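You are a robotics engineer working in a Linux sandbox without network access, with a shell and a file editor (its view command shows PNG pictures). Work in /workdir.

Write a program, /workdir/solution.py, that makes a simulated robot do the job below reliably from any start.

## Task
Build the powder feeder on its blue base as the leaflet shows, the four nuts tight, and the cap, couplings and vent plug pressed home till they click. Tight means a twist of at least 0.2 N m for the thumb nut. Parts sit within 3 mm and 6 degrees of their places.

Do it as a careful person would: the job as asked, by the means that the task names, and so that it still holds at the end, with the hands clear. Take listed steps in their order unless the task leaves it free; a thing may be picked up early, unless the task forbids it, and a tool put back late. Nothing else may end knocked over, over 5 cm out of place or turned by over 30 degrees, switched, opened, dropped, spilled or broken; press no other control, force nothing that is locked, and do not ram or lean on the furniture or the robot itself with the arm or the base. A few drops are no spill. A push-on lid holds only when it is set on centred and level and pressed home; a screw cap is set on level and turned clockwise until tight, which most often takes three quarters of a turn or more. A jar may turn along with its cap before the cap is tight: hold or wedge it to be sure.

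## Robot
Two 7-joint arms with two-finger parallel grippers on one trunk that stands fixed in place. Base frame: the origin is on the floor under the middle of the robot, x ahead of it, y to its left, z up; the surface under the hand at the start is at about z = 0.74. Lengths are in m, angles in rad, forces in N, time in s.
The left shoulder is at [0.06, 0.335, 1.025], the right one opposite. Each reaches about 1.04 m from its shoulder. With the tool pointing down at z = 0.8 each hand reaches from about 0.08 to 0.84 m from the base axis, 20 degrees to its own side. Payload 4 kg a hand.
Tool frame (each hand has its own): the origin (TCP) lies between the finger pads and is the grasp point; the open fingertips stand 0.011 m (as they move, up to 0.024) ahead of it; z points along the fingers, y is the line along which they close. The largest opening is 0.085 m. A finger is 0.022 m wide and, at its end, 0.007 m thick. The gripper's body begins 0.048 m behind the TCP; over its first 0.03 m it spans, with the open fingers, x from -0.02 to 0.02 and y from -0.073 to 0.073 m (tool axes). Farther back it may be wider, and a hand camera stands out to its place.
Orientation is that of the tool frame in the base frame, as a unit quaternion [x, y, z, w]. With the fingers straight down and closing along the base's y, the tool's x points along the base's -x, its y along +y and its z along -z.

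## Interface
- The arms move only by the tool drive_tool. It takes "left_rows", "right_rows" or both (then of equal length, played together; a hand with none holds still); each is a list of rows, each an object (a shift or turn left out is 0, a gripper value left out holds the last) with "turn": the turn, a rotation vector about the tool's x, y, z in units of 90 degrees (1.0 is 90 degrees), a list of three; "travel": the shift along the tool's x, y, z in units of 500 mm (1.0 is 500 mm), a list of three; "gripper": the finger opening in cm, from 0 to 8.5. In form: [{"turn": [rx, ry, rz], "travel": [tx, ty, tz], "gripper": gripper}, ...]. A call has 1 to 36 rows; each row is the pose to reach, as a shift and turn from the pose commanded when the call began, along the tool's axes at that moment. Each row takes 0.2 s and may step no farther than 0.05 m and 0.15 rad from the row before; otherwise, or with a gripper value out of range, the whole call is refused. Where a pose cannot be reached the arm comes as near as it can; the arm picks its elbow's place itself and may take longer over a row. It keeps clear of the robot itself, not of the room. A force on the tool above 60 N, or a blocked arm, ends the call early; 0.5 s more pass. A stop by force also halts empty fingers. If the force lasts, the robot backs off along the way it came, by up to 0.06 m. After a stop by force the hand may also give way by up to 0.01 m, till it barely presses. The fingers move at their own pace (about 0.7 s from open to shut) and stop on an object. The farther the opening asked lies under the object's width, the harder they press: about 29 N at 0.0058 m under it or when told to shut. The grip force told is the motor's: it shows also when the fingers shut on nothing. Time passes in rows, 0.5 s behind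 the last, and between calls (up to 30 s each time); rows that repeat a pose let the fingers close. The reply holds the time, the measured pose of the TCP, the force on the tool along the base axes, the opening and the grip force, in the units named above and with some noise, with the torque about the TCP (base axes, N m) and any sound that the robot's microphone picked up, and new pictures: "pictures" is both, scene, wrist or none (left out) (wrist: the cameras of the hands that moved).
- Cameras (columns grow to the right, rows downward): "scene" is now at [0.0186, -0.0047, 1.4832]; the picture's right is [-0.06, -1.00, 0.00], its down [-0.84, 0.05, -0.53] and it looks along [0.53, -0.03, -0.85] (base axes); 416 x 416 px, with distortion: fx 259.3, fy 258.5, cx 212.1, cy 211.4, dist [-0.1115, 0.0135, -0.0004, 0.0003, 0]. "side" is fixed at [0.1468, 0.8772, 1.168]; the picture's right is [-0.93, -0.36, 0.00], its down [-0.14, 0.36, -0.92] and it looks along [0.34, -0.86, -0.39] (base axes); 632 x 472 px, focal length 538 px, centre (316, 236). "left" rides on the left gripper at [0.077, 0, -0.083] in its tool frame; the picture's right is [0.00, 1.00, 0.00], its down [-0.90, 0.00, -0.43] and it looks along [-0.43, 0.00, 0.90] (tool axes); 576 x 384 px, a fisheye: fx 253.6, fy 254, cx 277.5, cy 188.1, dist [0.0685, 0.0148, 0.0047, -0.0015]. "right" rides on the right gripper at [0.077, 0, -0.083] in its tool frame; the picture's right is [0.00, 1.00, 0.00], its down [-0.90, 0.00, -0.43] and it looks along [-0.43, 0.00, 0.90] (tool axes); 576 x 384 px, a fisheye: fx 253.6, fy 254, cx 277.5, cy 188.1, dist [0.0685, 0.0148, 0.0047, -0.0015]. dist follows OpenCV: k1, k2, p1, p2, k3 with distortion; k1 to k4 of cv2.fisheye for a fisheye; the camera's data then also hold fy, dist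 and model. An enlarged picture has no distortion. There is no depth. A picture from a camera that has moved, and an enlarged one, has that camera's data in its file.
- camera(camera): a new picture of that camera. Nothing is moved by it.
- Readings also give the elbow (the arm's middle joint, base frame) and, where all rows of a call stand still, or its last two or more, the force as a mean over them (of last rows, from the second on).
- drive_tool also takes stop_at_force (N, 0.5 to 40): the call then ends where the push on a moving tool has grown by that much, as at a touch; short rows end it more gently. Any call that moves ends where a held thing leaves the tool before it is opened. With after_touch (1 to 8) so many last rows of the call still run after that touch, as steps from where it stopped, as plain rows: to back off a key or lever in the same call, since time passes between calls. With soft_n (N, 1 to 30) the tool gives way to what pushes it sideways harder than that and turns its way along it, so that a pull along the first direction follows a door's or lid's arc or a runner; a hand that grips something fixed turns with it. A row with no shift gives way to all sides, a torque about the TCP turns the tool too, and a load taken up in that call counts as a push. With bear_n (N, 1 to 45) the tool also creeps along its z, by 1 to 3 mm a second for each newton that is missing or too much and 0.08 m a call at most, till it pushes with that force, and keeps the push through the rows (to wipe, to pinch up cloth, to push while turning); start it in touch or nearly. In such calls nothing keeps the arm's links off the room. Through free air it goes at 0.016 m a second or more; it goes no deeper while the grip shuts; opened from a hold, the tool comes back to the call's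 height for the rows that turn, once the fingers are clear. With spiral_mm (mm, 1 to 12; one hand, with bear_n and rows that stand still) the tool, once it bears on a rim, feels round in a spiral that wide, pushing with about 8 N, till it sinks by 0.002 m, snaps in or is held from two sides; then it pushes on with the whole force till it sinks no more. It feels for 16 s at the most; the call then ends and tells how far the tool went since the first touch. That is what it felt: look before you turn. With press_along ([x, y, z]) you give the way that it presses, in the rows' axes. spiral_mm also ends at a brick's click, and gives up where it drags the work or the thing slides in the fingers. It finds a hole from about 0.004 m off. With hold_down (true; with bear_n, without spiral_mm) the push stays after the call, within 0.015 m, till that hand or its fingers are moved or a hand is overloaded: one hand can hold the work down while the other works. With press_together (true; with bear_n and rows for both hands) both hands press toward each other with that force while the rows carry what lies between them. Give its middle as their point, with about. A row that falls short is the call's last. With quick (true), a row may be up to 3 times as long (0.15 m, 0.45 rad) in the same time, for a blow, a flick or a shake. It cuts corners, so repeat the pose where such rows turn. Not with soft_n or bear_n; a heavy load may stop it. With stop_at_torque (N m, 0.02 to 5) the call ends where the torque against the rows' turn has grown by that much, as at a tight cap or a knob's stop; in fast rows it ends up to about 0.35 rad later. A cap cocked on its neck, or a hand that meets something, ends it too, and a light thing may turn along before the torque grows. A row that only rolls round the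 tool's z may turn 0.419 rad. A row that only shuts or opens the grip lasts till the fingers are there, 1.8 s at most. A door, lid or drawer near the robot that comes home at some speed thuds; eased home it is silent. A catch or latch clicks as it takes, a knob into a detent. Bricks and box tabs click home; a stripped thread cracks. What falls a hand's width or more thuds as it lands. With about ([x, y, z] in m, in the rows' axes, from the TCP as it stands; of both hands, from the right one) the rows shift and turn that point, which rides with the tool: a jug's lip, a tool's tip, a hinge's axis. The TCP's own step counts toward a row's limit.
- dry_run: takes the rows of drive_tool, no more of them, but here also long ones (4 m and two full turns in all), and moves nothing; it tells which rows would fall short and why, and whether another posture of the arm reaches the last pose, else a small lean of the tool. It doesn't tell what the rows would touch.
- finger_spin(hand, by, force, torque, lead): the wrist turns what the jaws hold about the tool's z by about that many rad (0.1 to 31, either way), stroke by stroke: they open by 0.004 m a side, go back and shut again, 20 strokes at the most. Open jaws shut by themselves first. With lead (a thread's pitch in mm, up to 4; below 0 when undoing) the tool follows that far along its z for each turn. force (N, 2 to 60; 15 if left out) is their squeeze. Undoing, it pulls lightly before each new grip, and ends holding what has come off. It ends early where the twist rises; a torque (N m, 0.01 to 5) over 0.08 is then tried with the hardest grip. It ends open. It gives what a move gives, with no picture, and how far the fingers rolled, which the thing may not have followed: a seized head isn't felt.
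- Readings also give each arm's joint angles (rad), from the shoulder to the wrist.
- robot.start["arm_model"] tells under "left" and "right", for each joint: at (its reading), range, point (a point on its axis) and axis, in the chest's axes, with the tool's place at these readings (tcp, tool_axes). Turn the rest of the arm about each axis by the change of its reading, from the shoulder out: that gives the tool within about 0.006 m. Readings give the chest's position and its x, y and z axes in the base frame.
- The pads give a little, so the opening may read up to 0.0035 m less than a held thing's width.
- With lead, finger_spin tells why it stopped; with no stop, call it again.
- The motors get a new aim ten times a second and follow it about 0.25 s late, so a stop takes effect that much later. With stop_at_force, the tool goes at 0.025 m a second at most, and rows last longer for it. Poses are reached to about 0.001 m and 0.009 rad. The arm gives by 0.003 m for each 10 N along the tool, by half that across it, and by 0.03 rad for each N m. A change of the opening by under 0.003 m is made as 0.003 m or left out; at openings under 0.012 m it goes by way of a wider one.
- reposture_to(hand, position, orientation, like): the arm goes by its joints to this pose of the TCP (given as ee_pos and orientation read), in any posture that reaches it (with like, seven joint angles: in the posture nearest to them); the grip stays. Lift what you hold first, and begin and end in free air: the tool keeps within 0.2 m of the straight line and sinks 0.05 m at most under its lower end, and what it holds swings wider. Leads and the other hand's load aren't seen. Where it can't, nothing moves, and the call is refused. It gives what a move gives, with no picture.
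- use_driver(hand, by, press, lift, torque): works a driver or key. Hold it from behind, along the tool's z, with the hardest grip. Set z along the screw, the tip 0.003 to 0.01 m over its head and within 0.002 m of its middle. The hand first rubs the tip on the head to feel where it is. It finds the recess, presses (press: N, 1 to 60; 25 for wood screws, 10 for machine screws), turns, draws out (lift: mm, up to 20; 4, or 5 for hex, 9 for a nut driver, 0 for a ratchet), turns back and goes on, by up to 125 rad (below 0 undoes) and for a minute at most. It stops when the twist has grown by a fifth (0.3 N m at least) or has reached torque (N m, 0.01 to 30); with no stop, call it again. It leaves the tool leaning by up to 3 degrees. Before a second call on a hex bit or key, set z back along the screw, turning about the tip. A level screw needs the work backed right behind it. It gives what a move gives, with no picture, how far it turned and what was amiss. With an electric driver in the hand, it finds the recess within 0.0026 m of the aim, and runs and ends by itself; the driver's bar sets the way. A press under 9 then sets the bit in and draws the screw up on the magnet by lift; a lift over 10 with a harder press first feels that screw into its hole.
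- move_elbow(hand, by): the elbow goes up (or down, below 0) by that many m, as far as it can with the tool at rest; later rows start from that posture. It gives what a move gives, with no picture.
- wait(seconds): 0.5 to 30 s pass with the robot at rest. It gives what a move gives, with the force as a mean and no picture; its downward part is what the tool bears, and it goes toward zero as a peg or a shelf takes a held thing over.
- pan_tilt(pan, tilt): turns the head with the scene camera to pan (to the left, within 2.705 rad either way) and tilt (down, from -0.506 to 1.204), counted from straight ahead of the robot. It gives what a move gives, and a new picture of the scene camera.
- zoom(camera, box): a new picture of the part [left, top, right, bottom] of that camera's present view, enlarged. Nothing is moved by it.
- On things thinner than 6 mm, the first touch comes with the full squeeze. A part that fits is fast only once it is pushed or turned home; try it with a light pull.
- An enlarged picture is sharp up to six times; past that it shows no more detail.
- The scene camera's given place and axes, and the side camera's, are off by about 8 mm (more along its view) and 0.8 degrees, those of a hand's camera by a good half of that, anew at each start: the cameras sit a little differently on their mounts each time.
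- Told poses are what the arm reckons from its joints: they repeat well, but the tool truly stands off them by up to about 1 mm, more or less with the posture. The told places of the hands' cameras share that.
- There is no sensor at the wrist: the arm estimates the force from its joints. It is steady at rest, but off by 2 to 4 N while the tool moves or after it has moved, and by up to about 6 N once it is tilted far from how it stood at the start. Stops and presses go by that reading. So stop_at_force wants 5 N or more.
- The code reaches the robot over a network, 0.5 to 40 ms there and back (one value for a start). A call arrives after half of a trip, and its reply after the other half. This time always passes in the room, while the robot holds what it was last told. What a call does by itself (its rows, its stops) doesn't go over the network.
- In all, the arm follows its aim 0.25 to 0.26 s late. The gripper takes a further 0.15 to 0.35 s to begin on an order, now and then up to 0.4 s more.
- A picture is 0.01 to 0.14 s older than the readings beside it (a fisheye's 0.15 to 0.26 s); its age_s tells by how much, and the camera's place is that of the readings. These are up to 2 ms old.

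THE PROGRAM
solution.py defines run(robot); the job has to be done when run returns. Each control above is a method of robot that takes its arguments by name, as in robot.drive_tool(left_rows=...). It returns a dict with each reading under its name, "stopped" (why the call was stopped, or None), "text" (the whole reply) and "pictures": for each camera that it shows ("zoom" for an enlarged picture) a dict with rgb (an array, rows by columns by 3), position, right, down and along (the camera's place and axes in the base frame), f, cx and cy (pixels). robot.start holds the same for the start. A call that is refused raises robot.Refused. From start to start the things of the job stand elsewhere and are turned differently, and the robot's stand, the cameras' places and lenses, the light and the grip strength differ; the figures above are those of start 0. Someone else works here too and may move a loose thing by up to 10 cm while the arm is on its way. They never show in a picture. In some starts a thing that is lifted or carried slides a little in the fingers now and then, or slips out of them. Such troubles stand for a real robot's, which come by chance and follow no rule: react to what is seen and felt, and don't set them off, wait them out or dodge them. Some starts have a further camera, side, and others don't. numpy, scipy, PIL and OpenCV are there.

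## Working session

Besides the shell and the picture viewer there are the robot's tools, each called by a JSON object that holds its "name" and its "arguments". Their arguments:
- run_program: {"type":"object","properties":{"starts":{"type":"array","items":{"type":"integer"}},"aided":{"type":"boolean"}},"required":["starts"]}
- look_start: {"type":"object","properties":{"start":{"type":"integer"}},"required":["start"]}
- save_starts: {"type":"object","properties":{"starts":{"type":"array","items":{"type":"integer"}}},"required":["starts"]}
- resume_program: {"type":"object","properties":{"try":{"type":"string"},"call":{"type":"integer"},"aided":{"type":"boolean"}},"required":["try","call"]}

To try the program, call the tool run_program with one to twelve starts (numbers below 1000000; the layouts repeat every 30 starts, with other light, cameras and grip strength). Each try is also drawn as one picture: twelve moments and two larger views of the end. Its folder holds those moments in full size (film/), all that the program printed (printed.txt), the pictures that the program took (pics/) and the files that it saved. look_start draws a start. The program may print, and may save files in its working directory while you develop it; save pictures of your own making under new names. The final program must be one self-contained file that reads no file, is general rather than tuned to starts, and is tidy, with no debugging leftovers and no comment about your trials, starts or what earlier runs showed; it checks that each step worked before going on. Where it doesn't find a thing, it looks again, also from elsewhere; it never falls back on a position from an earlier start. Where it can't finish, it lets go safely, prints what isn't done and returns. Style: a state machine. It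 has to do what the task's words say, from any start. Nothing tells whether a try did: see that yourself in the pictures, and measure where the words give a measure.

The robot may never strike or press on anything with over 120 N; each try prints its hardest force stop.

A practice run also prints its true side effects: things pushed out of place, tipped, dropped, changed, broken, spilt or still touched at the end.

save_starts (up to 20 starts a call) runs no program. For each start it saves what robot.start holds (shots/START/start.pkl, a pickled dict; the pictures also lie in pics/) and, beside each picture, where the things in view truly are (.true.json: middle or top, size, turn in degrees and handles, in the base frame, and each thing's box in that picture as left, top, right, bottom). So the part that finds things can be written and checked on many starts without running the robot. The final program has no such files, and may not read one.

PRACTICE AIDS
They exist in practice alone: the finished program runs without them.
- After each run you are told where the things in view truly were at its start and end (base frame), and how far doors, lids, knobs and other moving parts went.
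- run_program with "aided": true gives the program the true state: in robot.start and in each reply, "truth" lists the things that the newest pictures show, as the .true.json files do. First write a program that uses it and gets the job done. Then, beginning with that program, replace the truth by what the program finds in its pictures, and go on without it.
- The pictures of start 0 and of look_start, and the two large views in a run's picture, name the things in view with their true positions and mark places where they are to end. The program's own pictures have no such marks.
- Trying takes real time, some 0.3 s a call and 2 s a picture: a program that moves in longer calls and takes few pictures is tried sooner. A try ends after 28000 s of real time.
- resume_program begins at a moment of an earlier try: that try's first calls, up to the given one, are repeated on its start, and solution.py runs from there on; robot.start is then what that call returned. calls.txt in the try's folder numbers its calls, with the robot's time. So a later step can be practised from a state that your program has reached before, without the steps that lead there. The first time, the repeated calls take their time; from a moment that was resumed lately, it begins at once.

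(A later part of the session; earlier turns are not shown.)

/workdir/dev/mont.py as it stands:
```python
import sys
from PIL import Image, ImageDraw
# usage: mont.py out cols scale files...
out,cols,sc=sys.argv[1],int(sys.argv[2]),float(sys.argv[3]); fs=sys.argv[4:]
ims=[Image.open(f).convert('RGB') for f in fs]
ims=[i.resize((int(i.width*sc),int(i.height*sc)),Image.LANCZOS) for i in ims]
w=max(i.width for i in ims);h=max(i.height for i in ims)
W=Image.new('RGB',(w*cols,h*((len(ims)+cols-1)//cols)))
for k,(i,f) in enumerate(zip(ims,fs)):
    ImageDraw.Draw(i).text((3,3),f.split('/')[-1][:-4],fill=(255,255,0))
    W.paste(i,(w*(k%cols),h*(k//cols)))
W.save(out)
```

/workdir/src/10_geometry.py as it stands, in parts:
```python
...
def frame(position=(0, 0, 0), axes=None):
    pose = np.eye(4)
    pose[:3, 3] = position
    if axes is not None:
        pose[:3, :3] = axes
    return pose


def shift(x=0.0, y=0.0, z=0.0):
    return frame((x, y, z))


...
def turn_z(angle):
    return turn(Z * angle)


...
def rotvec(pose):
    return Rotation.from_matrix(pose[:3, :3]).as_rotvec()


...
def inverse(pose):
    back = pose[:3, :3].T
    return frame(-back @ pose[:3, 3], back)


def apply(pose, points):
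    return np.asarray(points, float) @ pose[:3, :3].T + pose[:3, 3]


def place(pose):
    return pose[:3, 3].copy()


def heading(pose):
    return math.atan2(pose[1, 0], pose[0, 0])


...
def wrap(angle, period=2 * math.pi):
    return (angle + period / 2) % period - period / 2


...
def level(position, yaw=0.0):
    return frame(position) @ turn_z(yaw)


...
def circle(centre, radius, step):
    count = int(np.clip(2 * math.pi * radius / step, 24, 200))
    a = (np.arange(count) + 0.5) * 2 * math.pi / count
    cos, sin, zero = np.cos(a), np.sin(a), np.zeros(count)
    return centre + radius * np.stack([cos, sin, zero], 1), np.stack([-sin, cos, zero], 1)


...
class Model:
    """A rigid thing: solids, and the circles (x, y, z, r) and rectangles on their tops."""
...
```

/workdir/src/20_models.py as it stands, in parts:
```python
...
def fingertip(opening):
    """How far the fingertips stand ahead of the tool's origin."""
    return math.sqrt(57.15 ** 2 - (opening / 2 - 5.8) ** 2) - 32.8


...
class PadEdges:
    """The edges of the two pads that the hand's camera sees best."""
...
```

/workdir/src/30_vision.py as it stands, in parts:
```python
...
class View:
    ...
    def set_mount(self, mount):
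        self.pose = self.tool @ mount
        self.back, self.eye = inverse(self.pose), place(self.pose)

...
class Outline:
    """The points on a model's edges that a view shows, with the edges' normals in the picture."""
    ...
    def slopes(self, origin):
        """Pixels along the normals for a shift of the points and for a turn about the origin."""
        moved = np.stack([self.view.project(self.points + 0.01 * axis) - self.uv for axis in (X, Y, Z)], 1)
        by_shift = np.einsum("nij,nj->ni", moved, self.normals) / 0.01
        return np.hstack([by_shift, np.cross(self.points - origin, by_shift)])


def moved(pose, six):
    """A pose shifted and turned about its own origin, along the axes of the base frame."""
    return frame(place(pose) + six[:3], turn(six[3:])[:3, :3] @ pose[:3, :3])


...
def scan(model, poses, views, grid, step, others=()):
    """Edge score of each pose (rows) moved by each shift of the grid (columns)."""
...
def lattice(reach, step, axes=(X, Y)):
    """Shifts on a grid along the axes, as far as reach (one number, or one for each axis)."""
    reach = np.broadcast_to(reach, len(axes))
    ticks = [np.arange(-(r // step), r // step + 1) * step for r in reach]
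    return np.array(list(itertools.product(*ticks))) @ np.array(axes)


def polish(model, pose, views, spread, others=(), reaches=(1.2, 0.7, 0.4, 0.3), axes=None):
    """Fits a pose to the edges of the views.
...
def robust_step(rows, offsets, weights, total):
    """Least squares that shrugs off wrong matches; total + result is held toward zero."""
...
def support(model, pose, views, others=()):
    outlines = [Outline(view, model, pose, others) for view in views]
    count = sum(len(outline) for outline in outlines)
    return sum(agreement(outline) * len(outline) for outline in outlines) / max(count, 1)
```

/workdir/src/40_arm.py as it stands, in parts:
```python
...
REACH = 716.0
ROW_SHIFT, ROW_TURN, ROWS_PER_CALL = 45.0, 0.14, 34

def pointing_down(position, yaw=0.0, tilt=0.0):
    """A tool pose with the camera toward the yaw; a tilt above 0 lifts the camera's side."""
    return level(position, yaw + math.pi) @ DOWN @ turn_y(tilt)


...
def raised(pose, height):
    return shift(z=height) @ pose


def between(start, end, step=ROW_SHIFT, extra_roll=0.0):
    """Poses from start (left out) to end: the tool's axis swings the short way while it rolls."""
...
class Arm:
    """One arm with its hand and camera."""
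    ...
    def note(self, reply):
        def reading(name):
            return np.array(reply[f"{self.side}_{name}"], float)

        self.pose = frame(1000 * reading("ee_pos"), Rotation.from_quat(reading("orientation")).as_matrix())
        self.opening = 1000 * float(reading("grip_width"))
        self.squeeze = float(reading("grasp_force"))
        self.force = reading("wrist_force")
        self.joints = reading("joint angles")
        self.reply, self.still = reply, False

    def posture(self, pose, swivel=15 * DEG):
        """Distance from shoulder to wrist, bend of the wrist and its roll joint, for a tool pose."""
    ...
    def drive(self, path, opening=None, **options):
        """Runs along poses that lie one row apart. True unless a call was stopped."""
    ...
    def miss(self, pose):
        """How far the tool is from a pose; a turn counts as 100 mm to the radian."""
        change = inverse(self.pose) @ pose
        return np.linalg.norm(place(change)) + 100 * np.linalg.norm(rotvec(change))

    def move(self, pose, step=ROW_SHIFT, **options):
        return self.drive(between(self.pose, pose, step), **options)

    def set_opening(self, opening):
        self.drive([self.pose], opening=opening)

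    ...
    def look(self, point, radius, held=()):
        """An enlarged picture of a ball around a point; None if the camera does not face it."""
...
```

```bash
cd /workdir && python dev/mont.py /tmp/m.png 6 0.5 runs/005_start0/z_*_0.png && python dev/mont.py /tmp/m2.png 6 0.5 runs/005_start0/z_*_1.png; ls runs/003_start0/pics runs/004_start0/pics runs/003_start0 runs/004_start0; cat start0/pics/000_right.json; python - <<'E'
import pickle
s=pickle.load(open('/workdir/shots/0/start.pkl','rb'))
print(s.keys()); print(s['arm_model']); print(s['text'])
E
```

```text
runs/003_start0:
calls.txt
film
film.png
pics
printed.txt
solution.py

runs/003_start0/pics:
000_left.json
000_left.png
000_right.json
000_right.png
000_scene.json
000_scene.png
000_side.json
000_side.png
001_left.json
001_left.png
001_scene.json
001_scene.png
002_scene.json
002_scene.png
003_zoom.json
003_zoom.png
004_zoom.json
004_zoom.png
005_zoom.json
005_zoom.png
006_zoom.json
006_zoom.png
007_zoom.json
007_zoom.png
008_zoom.json
008_zoom.png

runs/004_start0:
calls.txt
film
film.png
pics
printed.txt
solution.py

runs/004_start0/pics:
000_left.json
000_left.png
000_right.json
000_right.png
000_scene.json
000_scene.png
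000_side.json
000_side.png
003_left.json
003_left.png
004_zoom.json
004_zoom.png
005_zoom.json
005_zoom.png
006_zoom.json
006_zoom.png
007_zoom.json
007_zoom.png
008_zoom.json
008_zoom.png
009_zoom.json
009_zoom.png
010_zoom.json
010_zoom.png
011_zoom.json
011_zoom.png
012_zoom.json
012_zoom.png
013_zoom.json
013_zoom.png
{"position": [0.3764, -0.2987, 1.1396], "right": [-0.0039, 1.0, 0.0005], "down": [0.9014, 0.0034, 0.433], "along": [0.433, 0.0022, -0.9014], "f": 253.6, "cx": 277.5, "cy": 188.1, "fy": 254.0, "dist": [0.0685, 0.0148, 0.0047, -0.0015], "model": "fisheye", "age_s": 0.159}dict_keys(['stopped', 'text', 'time', 'left_ee_pos', 'left_orientation', 'left_wrist_force', 'left_ft_torque', 'left_grip_width', 'left_grasp_force', 'left_joint angles', 'left_elbow', 'right_ee_pos', 'right_orientation', 'right_wrist_force', 'right_ft_torque', 'right_grip_width', 'right_grasp_force', 'right_joint angles', 'right_elbow', 'chest position', 'chest axes', 'head pan, tilt', 'pictures', 'arm_model'])
{'left': {'at': [0.02304, 0.3934, -0.68958, 1.47969, 0.2522, 1.35874, 2.41274], 'range': [[-3.05433, 3.05433], [-2.19911, 2.19911], [-3.05433, 3.05433], [0.03491, 2.53073], [-3.05433, 3.05433], [-2.04204, 2.04204], [-3.05433, 3.05433]], 'point': [[0.06, 0.33, -0.1284], [0.0601, 0.3354, 0.0], [0.1409, 0.3399, 0.1943], [0.2176, 0.3332, 0.3902], [0.3659, 0.1928, 0.3479], [0.4431, 0.1237, 0.3256], [0.443, 0.1236, 0.1581]], 'axis': [[0.0, 0.0, -1.0], [0.0231, 0.9997, 0.0], [0.3832, -0.0088, 0.9236], [0.6053, 0.7577, -0.2439], [0.7297, -0.6506, -0.2104], [0.6655, 0.7464, 0.0001], [0.0001, 0.0001, -1.0]], 'slides': [False, False, False, False, False, False, False], 'tcp': [0.443, 0.1236, 0.0161], 'tool_axes': [[-1.0, -0.0008, -0.0001], [-0.0008, 1.0, 0.0001], [0.0001, 0.0001, -1.0]]}, 'right':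 {'at': [-0.80128, 0.62134, -1.51146, 1.5619, 0.62081, 1.5413, 2.4281], 'range': [[-3.05433, 3.05433], [-2.19911, 2.19911], [-3.05433, 3.05433], [0.03491, 2.53073], [-3.05433, 3.05433], [-2.04204, 2.04204], [-3.05433, 3.05433]], 'point': [[0.06, -0.33, -0.1284], [0.0561, -0.3337, 0.0], [0.1368, -0.4261, 0.1711], [0.2187, -0.5101, 0.3458], [0.3725, -0.3693, 0.3439], [0.4523, -0.2997, 0.341], [0.4525, -0.2994, 0.1735]], 'axis': [[0.0, 0.0, 1.0], [0.7182, 0.6958, 0.0], [-0.405, 0.418, -0.8131], [-0.5222, 0.6242, 0.5811], [-0.754, -0.6563, 0.0273], [-0.6565, 0.7543, -0.0006], [-0.002, -0.001, 1.0]], 'slides': [False, False, False, False, False, False, False], 'tcp': [0.4528, -0.2992, 0.0315], 'tool_axes': [[-1.0, -0.0027, -0.002], [-0.0027, 1.0, 0.001], [0.002, 0.001, -1.0]]}}
time: 0.0
left_ee_pos: [0.4429, 0.1238, 1.0408]
left_orientation: [-0.001, 1.0, 0.0, 0.0]
left_wrist_force: [0.0, 0.0, 0.0]
left_ft_torque: [0.0, 0.0, 0.0]
left_grip_width: 0.0852
left_grasp_force: 0.1
left_joint angles: [0.023, 0.393, -0.689, 1.48, 0.253, 1.358, 2.412]
left_elbow: [0.218, 0.3332, 1.4151]
right_ee_pos: [0.4531, -0.2992, 1.0563]
right_orientation: [-0.002, 1.0, 0.001, 0.001]
right_wrist_force: [0.0, 0.0, 0.0]
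right_ft_torque: [0.0, 0.0, 0.0]
right_grip_width: 0.0852
right_grasp_force: 0.1
right_joint angles: [-0.801, 0.621, -1.511, 1.562, 0.621, 1.541, 2.428]
right_elbow: [0.2191, -0.51, 1.3707]
chest position: [-0.0001, 0.0, 1.0246]
chest axes: [[1.0, 0.0004, 0.0], [-0.0004, 1.0, 0.0], [0.0, 0.0, 1.0]]
head pan, tilt: [-0.063, 1.007]
```

View /tmp/m.png

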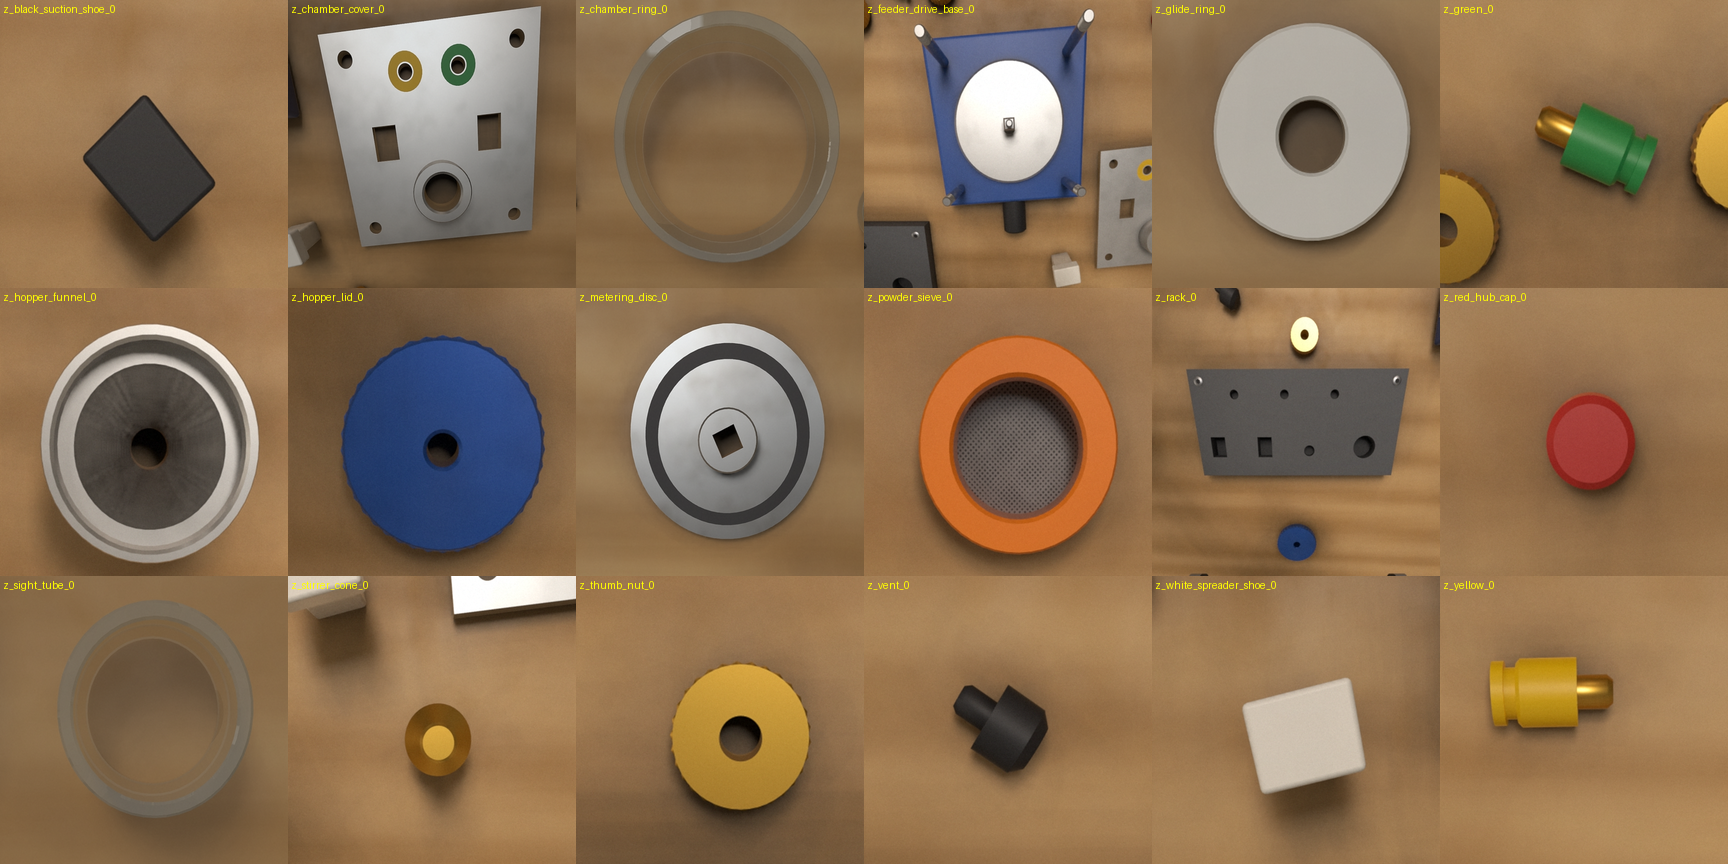

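```bash
cd /workdir && python dev/mont.py /tmp/m.png 4 0.85 runs/004_start0/pics/00[4-9]_zoom.png runs/004_start0/pics/01*_zoom.png; cat runs/004_start0/calls.txt | head -20
```

```text
1 1.4 s drive_tool
2 3.0 s drive_tool
3 3.0 s camera
4 3.0 s zoom
5 3.0 s zoom
6 3.0 s zoom
7 3.0 s zoom
8 3.1 s zoom
9 3.1 s zoom
10 3.1 s zoom
11 3.1 s zoom
12 3.1 s zoom
13 3.1 s zoom
```

View /tmp/m.png

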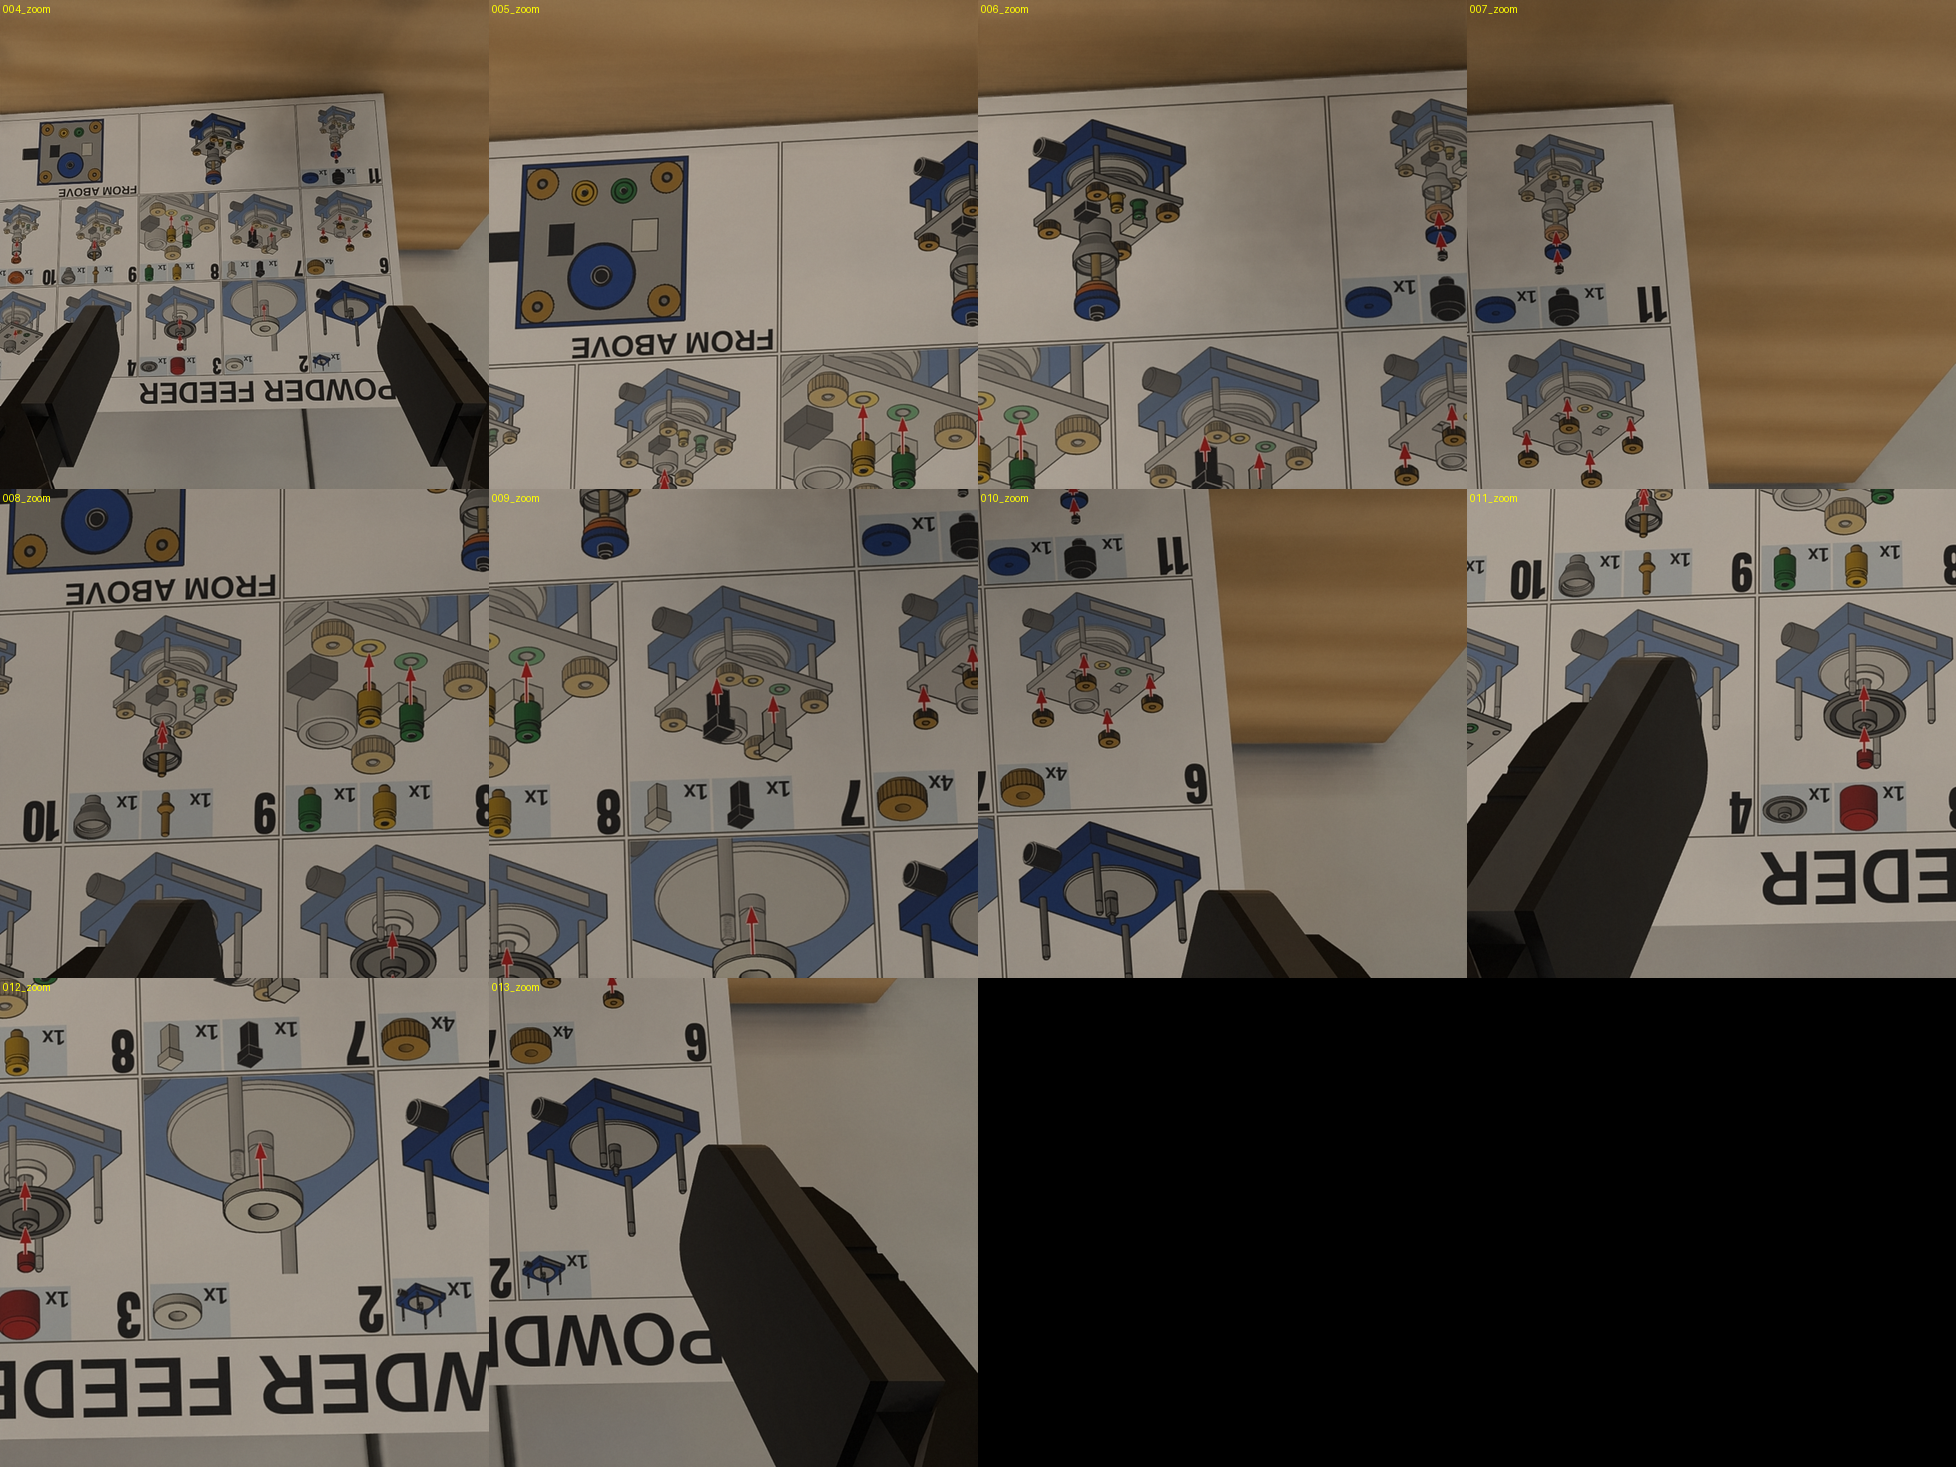

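```bash
cd /workdir && cat > dev/build.py <<'E'
"""build.py [extra files...] : src/*.py (+ extras) -> solution.py"""
import glob,sys
t=''.join(open(f).read() for f in sorted(glob.glob('/workdir/src/[0-9]*.py')))
for f in sys.argv[1:]:
    t+='\n\n'+open(f).read()
compile(t,'solution.py','exec')
open('/workdir/solution.py','w').write(t)
print(t.count('\n'),'lines')
E
cat > dev/spy.py <<'E'
import pickle, time, sys, os
np.set_printoptions(precision=2, suppress=True, linewidth=200)
_LOG = open('log.txt', 'w')
class Spy:
    "logs every call"
    n = 0; t = 0.0
    def __init__(s, robot):
        s.robot = robot; s.start = robot.start; s.Refused = robot.Refused
        if 'arm_model' not in s.start:
            s.start = {**pickle.loads(START_BLOB), **{k: v for k, v in robot.start.items() if k != 'pictures'}}
    def __getattr__(s, name):
        f = getattr(s.robot, name)
        def call(**kw):
            r = f(**kw); Spy.n += 1; Spy.t = r.get('time', Spy.t)
            if name in ('zoom', 'camera'): return r
            h = 'left' if 'left_rows' in kw or kw.get('hand') == 'left' else 'right' if 'right_rows' in kw or kw.get('hand') == 'right' else None
            opts = {k: (v if not isinstance(v, list) else np.round(v, 3).tolist()) for k, v in kw.items() if not k.endswith('_rows')}
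            if name == 'dry_run':
                log('  dry', h, r['text'][:300].replace('\n', ' | ')); return r
            known = ('time', 'left_', 'right_', 'chest', 'head pan')
            extra = ' | '.join(l for l in r['text'].split('\n') if l and not l.startswith(known))
            if h:
                log(f"  {name[:5]} {h[0]} n{len(kw.get(h+'_rows', []))}", opts or '', 1000*np.array(r[h+'_ee_pos']), 'F', np.array(r[h+'_wrist_force']),
                    'w%.1f g%.0f' % (1000*r[h+'_grip_width'], r[h+'_grasp_force']), 'j', np.array(r[h+'_joint angles'])[[3, 5, 6]], extra)
            elif extra: log('  ', name, extra)
            return r
        return call
def log(*a):
    print(f'{Spy.n} {Spy.t:.0f}s', *a, file=_LOG, flush=True)
def show(pose):
    r = rotvec(pose)/DEG
    return f'{place(pose)} z-axis{pose[:2,2]/DEG} yaw {heading(pose)/DEG:.1f}'
def draw(view, things, others=(), name=None):
    im = view.rgb.copy()
    for m, p in things:
        o = Outline(view, m, p, [t for t in things if t[1] is not p]+list(others))
        if not len(o): continue
        off, w = o.offsets(3)
        for u, a, b in zip(o.uv, off, w):
            cv2.circle(im, (int(u[0]), int(u[1])), 1, (0, 255, 0) if b > 0.2 and abs(a) < 1.5 else (255, 0, 255), -1)
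    if name: cv2.imwrite(f'd_{Spy.n:04d}_{name}.jpg', im[..., ::-1])
    return im
E
python - <<'E'
import re
p='/workdir/src/40_arm.py'; t=open(p).read()
t=t.replace('''        self.joints = reading("joint angles")
''','''        self.roll = self.outward * reading("joint angles")[6]
''')
t+='''
    def calibrate(self):
        """Finds how the camera sits on the hand from pictures of the finger pads."""
        shots = []
        for opening in (50, 28, WIDEST):
            self.set_opening(opening)
            view = self.look(apply(self.pose, Z * (fingertip(opening) - 20)), opening / 2 + 22)
            view.riders = []
            shots.append((view, Model([PadEdges(self.opening - OPENING_BIAS)])))
        view, pads = shots[0]
        grid = lattice(10, 1, (X, Y, Z))
        found = grid[scan(pads, [view.tool], [view], grid, 1.2).argmax()]
        mount = frame(-found @ view.tool[:3, :3]) @ self.mount
        spread, total = np.array([5, 5, 5, 0.015, 0.015, 0.015]), np.zeros(6)
        for reach in (2, 1.5, 1, 0.7, 0.5, 0.4, 0.3):
            rows, offsets, weights = [], [], []
            for view, pads in shots:
                view.set_mount(mount)
                outline = Outline(view, pads, view.tool)
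                pixels = max(reach * outline.scale, 1.5)
                offset, weight = outline.offsets(pixels)
                axes = np.kron(np.eye(2), view.tool[:3, :3]) * spread
                rows.append(-outline.slopes(view.eye) @ axes / pixels)
                offsets.append(offset / pixels)
                weights.append(weight)
            change = robust_step(np.vstack(rows), np.concatenate(offsets), np.concatenate(weights), total)
            total += change
            mount = moved(mount, change * spread)
        self.mount = mount
        return min(support(pads, view.tool, [view]) for view, pads in shots)
'''
t=t.replace('ROW_SHIFT, ROW_TURN,','OPENING_BIAS = 0.0\nROW_SHIFT, ROW_TURN,')
open(p,'w').write(t)
E
cat > dev/exp1.py <<'E'
def fit(model, pose, views, reach, others=(), yaws=(0,), zs=(0,), spread=(2,2,2,0,0,0)):
    step = max(0.5, reach/8)
    grid = lattice(reach, step)
    poses = [raised(pose,z) @ turn_z(y*DEG) for y in yaws for z in zs]
    sc = scan(model, poses, views, grid, step, others)
    k, g = np.unravel_index(sc.argmax(), sc.shape)
    p = polish(model, frame(grid[g]) @ poses[k], views, spread, others)
    return p, support(model, p, views, others)

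def travel(arm, goal, z=900):
    a = arm.pose.copy(); a[2,3] = max(a[2,3], z); b = goal.copy(); b[2,3] = max(b[2,3], z)
    want = arm.posture(goal)[2]
    path0 = between(a, b)
    r = arm.roll; prev = arm.posture(a)[2]
    for p in path0:
        cur = arm.posture(p)[2]; r += wrap(cur-prev); prev = cur
    extra = 0 if abs(r-want) < math.pi else math.copysign(2*math.pi, want-r)
    path = between(arm.pose, a) + between(a, b, extra_roll=extra) + between(b, goal)
    ok = arm.drive(path)
    if arm.miss(goal) > 1.5: arm.move(goal)
    log('travel miss %.1f' % arm.miss(goal), 'pred', np.array(arm.posture(goal)), 'roll', arm.roll)

def top_view(tool, point, height):
    p = tool.copy(); p[:3,3] = point + Z*height - (tool[:3,:3] @ place(TOLD_MOUNT))*[1,1,0]
    return p

def creep(arm, goal, gaps, **kw):
    for gap in gaps:
        arm.move(raised(goal, gap), **kw)
        log('   gap', gap, 'err', place(arm.pose)-place(raised(goal, gap)), rotvec(arm.pose @ inverse(goal))*1000)

def pick(arm, name, model, guess, width, floor, yaw, at=(0,0), yaws=(0,), sp=(2,2,2,0,0,0), margin=18, world_yaw=True):
    def grasp(p):
        y = yaw if world_yaw else yaw+heading(p)
        c = apply(p, (at[0], at[1], 0)) if not callable(at) else place(p)+at(y)
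        return pointing_down(c + Z*(floor+fingertip(width)), y)
    top = model.high[2]
    travel(arm, top_view(grasp(guess), place(guess), max(top+45, 100)))
    v1 = arm.look(apply(guess, model.middle), model.radius+10)
    p, s = fit(model, guess, [v1], 6, yaws=yaws, spread=sp); log(name, 'top', show(p), s); draw(v1, [(model, p)], name=name+'_top')
    arm.drive(between(arm.pose, raised(grasp(p), top-floor+25)), opening=min(85, width+margin))
    v2 = arm.look(apply(p, model.middle), model.radius+4)
    q = polish(model, p, [v2], sp); log(name, 'obl', show(q), support(model, q, [v2]))
    p = polish(model, p, [v1, v2], sp); log(name, 'both', show(p), support(model, p, [v1]), support(model, p, [v2])); draw(v2, [(model, p)], name=name+'_obl')
    g = grasp(p)
    creep(arm, g, (8, 0))
    arm.set_opening(max(0, width-10))
    v3 = arm.look(apply(p, model.middle), model.radius+4)
    q = polish(model, p, [v3], (1,1,0,0,0,sp[5])); log(name, 'shut', show(q), support(model, q, [v3]), 'w', arm.opening)
    held = inverse(v3.tool) @ q; log('held', place(held))
    arm.move(raised(arm.pose, 40))
    return in_hand(arm, name, model, held, sp[5])

def in_hand(arm, name, model, held, yaw_spread=0):
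    v = arm.look(apply(arm.pose @ held, model.middle), model.radius+4)
    p0 = v.tool @ held
    ax = v.tool[:3,:3]
    free = polish(model, p0, [v], (2,2,2,.05,.05,yaw_spread), axes=ax)
    q = polish(model, p0, [v], (.3,.3,.1,0.002,.02,yaw_spread), axes=ax)
    log(name, 'in hand: free', place(inverse(v.tool) @ free)-place(held), rotvec(inverse(p0) @ free)/DEG, support(model, free, [v]), 'tight', place(inverse(v.tool) @ q)-place(held), rotvec(inverse(p0) @ q)/DEG, support(model, q, [v]))
    draw(v, [(model, q)], name=name+'_hand')
    return inverse(v.tool) @ q

def align(arm, name, model, held, rmodel, rpose, seat, entry, others, clear, ryaw=.05, yaw_spread=0, radius=None):
    def goal(rp): return (rp @ seat) @ inverse(held)
    g = goal(rpose)
    pt = place(rpose @ seat)
    travel(arm, top_view(g, pt, max(g[2,3]+entry+15, clear)-pt[2]), z=clear)
    v1 = arm.look(pt, radius or rmodel.radius, [(model, held)])
    sp = (2,2,2,0,0,ryaw)
    p, s = fit(rmodel, rpose, [v1], 4, others, spread=sp); log(name, 'recv top', show(p), s); draw(v1, [(rmodel, p)], others, name=name+'_rtop')
    a = raised(goal(p), entry+15); a2 = a.copy(); a2[2,3] = max(a[2,3], arm.pose[2,3])
    arm.drive(between(arm.pose, a2)+between(a2, a))
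    held = in_hand(arm, name, model, held, yaw_spread)
    v2 = arm.look(pt, radius or rmodel.radius, [(model, held)])
    q = polish(rmodel, p, [v2], sp, others); log(name, 'recv obl', show(q), support(rmodel, q, [v2], others))
    p = polish(rmodel, p, [v1, v2], sp, others); log(name, 'recv both', show(p), support(rmodel, p, [v1], others), support(rmodel, p, [v2], others)); draw(v2, [(rmodel, p)], others, name=name+'_robl')
    g = goal(p)
    creep(arm, g, (entry+6, entry+1.5))
    return p, held, g

def sink(arm, g, past=1.0, step=3, force=8):
    f0 = arm.force
    ok = arm.drive(between(arm.pose, raised(g, -past), step), stop_at_force=force)
    log('sink', ok, 'err', place(arm.pose)-place(g), 'dF', arm.force-f0)

def release(arm, name, model, pose, width, others, up=50, margin=14, yaw_spread=0):
    arm.set_opening(min(85, width+margin))
    arm.move(raised(arm.pose, up))
    v = arm.look(apply(pose, model.middle), model.radius+6)
    q = polish(model, pose, [v], (1,1,1,.02,.02,yaw_spread), others); log(name, 'placed', place(q)-place(pose), rotvec(q @ inverse(pose))/DEG, support(model, q, [v], others))
    draw(v, [(model, q)], others, name=name+'_done')
    return q

def seat_with_yaw(rpose, seat, held, yaw, period=0):
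    "turn the seat about its axis so that the tool's camera points to yaw"
    d = wrap(yaw - heading(rpose @ seat @ inverse(held)))
    if period: d = round(d/period)*period
    return seat @ turn_z(d)
E
cat > dev/exp1_run.py <<'E'
def run(robot):
    robot = Spy(robot)
    L, R = Arm(robot, 'left'), Arm(robot, 'right')
    R.move(frame((330,-520,1040), R.pose[:3,:3]))
    for a in (L, R):
        log('calib', a.calibrate(), place(a.mount), rotvec(a.mount @ inverse(TOLD_MOUNT))/DEG)
    pickle.dump({'left': L.mount, 'right': R.mount}, open('mounts.pkl', 'wb'))
    base = level((400.5,-100,740), 3.8*DEG); others = []
    held = pick(L, 'glide', GLIDE_RING, level((378,251,740)), 44, 1.5, 0)
    seat = seat_with_yaw(base, shift(z=35), held, 0)
    base, held, g = align(L, 'glide', GLIDE_RING, held, BASE, base, seat, 38, others, 900)
    sink(L, g)
    others.append((GLIDE_RING, release(L, 'glide', GLIDE_RING, base @ seat, 44, [(BASE, base)], up=70)))
    held = pick(L, 'disc', DISC, level((336,384,740), -155*DEG), 27, 7.5, 155*DEG, yaws=range(-45,45,5), sp=(2,2,2,0,0,.1), world_yaw=False)
    seat = seat_with_yaw(base, shift(z=45), held, 0, math.pi/2)
    base, held, g = align(L, 'disc', DISC, held, BASE, base, seat, 28, others, 900, yaw_spread=.03)
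    sink(L, g)
    others.append((DISC, release(L, 'disc', DISC, base @ seat, 27, [(BASE, base)], up=60, yaw_spread=.05)))
    held = pick(L, 'cap', CAP, level((310,40,740)), 18, 2, 0)
    seat = seat_with_yaw(base, shift(z=64), held, 0)
    base, held, g = align(L, 'cap', CAP, held, BASE, base, seat, 9, others, 900)
    sink(L, g, step=1.5)
    L.drive([L.pose]*10, bear_n=20)
    log('pressed', place(L.pose)-place(g), L.reply.keys())
    others.append((CAP, release(L, 'cap', CAP, base @ seat, 18, [(BASE, base)]+others, up=50)))
    log('END')
E
python dev/build.py dev/spy.py dev/exp1.py dev/exp1_run.py
```

```text
965 lines
```

{"name": "run_program", "arguments": {"starts": [0]}}

```text
start 0: the program ran to its end; ended at 106 s after 110 calls; force stops 0; side effects: none; picture: runs/010_start0/film.png
truly, at the start (base frame, m): feeder drive base middle [0.418, -0.099, 0.793], turned 4.0 degrees; glide ring middle [0.378, 0.251, 0.745], turned 87.0 degrees; metering disc middle [0.336, 0.384, 0.749], turned -155.0 degrees; chamber ring middle [0.514, 0.247, 0.766], turned 96.0 degrees; chamber cover middle [0.484, 0.071, 0.756], turned -84.0 degrees; white spreader shoe middle [0.549, -0.036, 0.767], turned 12.0 degrees; black suction shoe middle [0.638, -0.089, 0.767], turned 132.0 degrees; hopper funnel middle [0.579, -0.536, 0.768], turned 176.0 degrees; stirrer cone middle [0.603, 0.004, 0.776], turned -147.0 degrees; sight tube middle [0.547, 0.363, 0.768], turned -105.0 degrees; powder sieve middle [0.457, -0.507, 0.75], turned -44.0 degrees; hopper lid middle [0.711, -0.313, 0.75], turned 27.0 degrees; red hub cap middle [0.31, 0.04, 0.747], turned -86.0 degrees; thumb nut middle [0.47, -0.305, 0.747], turned -135.0 degrees; thumb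 nut middle [0.307, -0.241, 0.747], turned 141.0 degrees; thumb nut middle [0.289, -0.161, 0.747], turned -4.0 degrees
truly, at the end (base frame, m): feeder drive base middle [0.418, -0.099, 0.793], turned 4.0 degrees; glide ring middle [0.401, -0.101, 0.78], turned 88.0 degrees; metering disc middle [0.328, 0.317, 0.749], turned -157.0 degrees; chamber ring middle [0.514, 0.247, 0.766], turned 96.0 degrees; chamber cover middle [0.484, 0.071, 0.756], turned -84.0 degrees; white spreader shoe middle [0.549, -0.036, 0.767], turned 12.0 degrees; black suction shoe middle [0.638, -0.089, 0.767], turned 132.0 degrees; hopper funnel middle [0.579, -0.536, 0.768], turned 176.0 degrees; stirrer cone middle [0.603, 0.004, 0.776], turned -147.0 degrees; sight tube middle [0.547, 0.363, 0.768], turned -105.0 degrees; powder sieve middle [0.457, -0.507, 0.75], turned -44.0 degrees; hopper lid middle [0.711, -0.313, 0.75], turned 27.0 degrees; red hub cap middle [0.4, -0.1, 0.812], turned -85.0 degrees; thumb nut middle [0.47, -0.305, 0.747], turned -135.0 degrees; thumb nut middle [0.307, -0.241, 0.747], turned 141.0 degrees; thumb nut middle [0.289, -0.161, 0.747], turned -4.0 degrees
```

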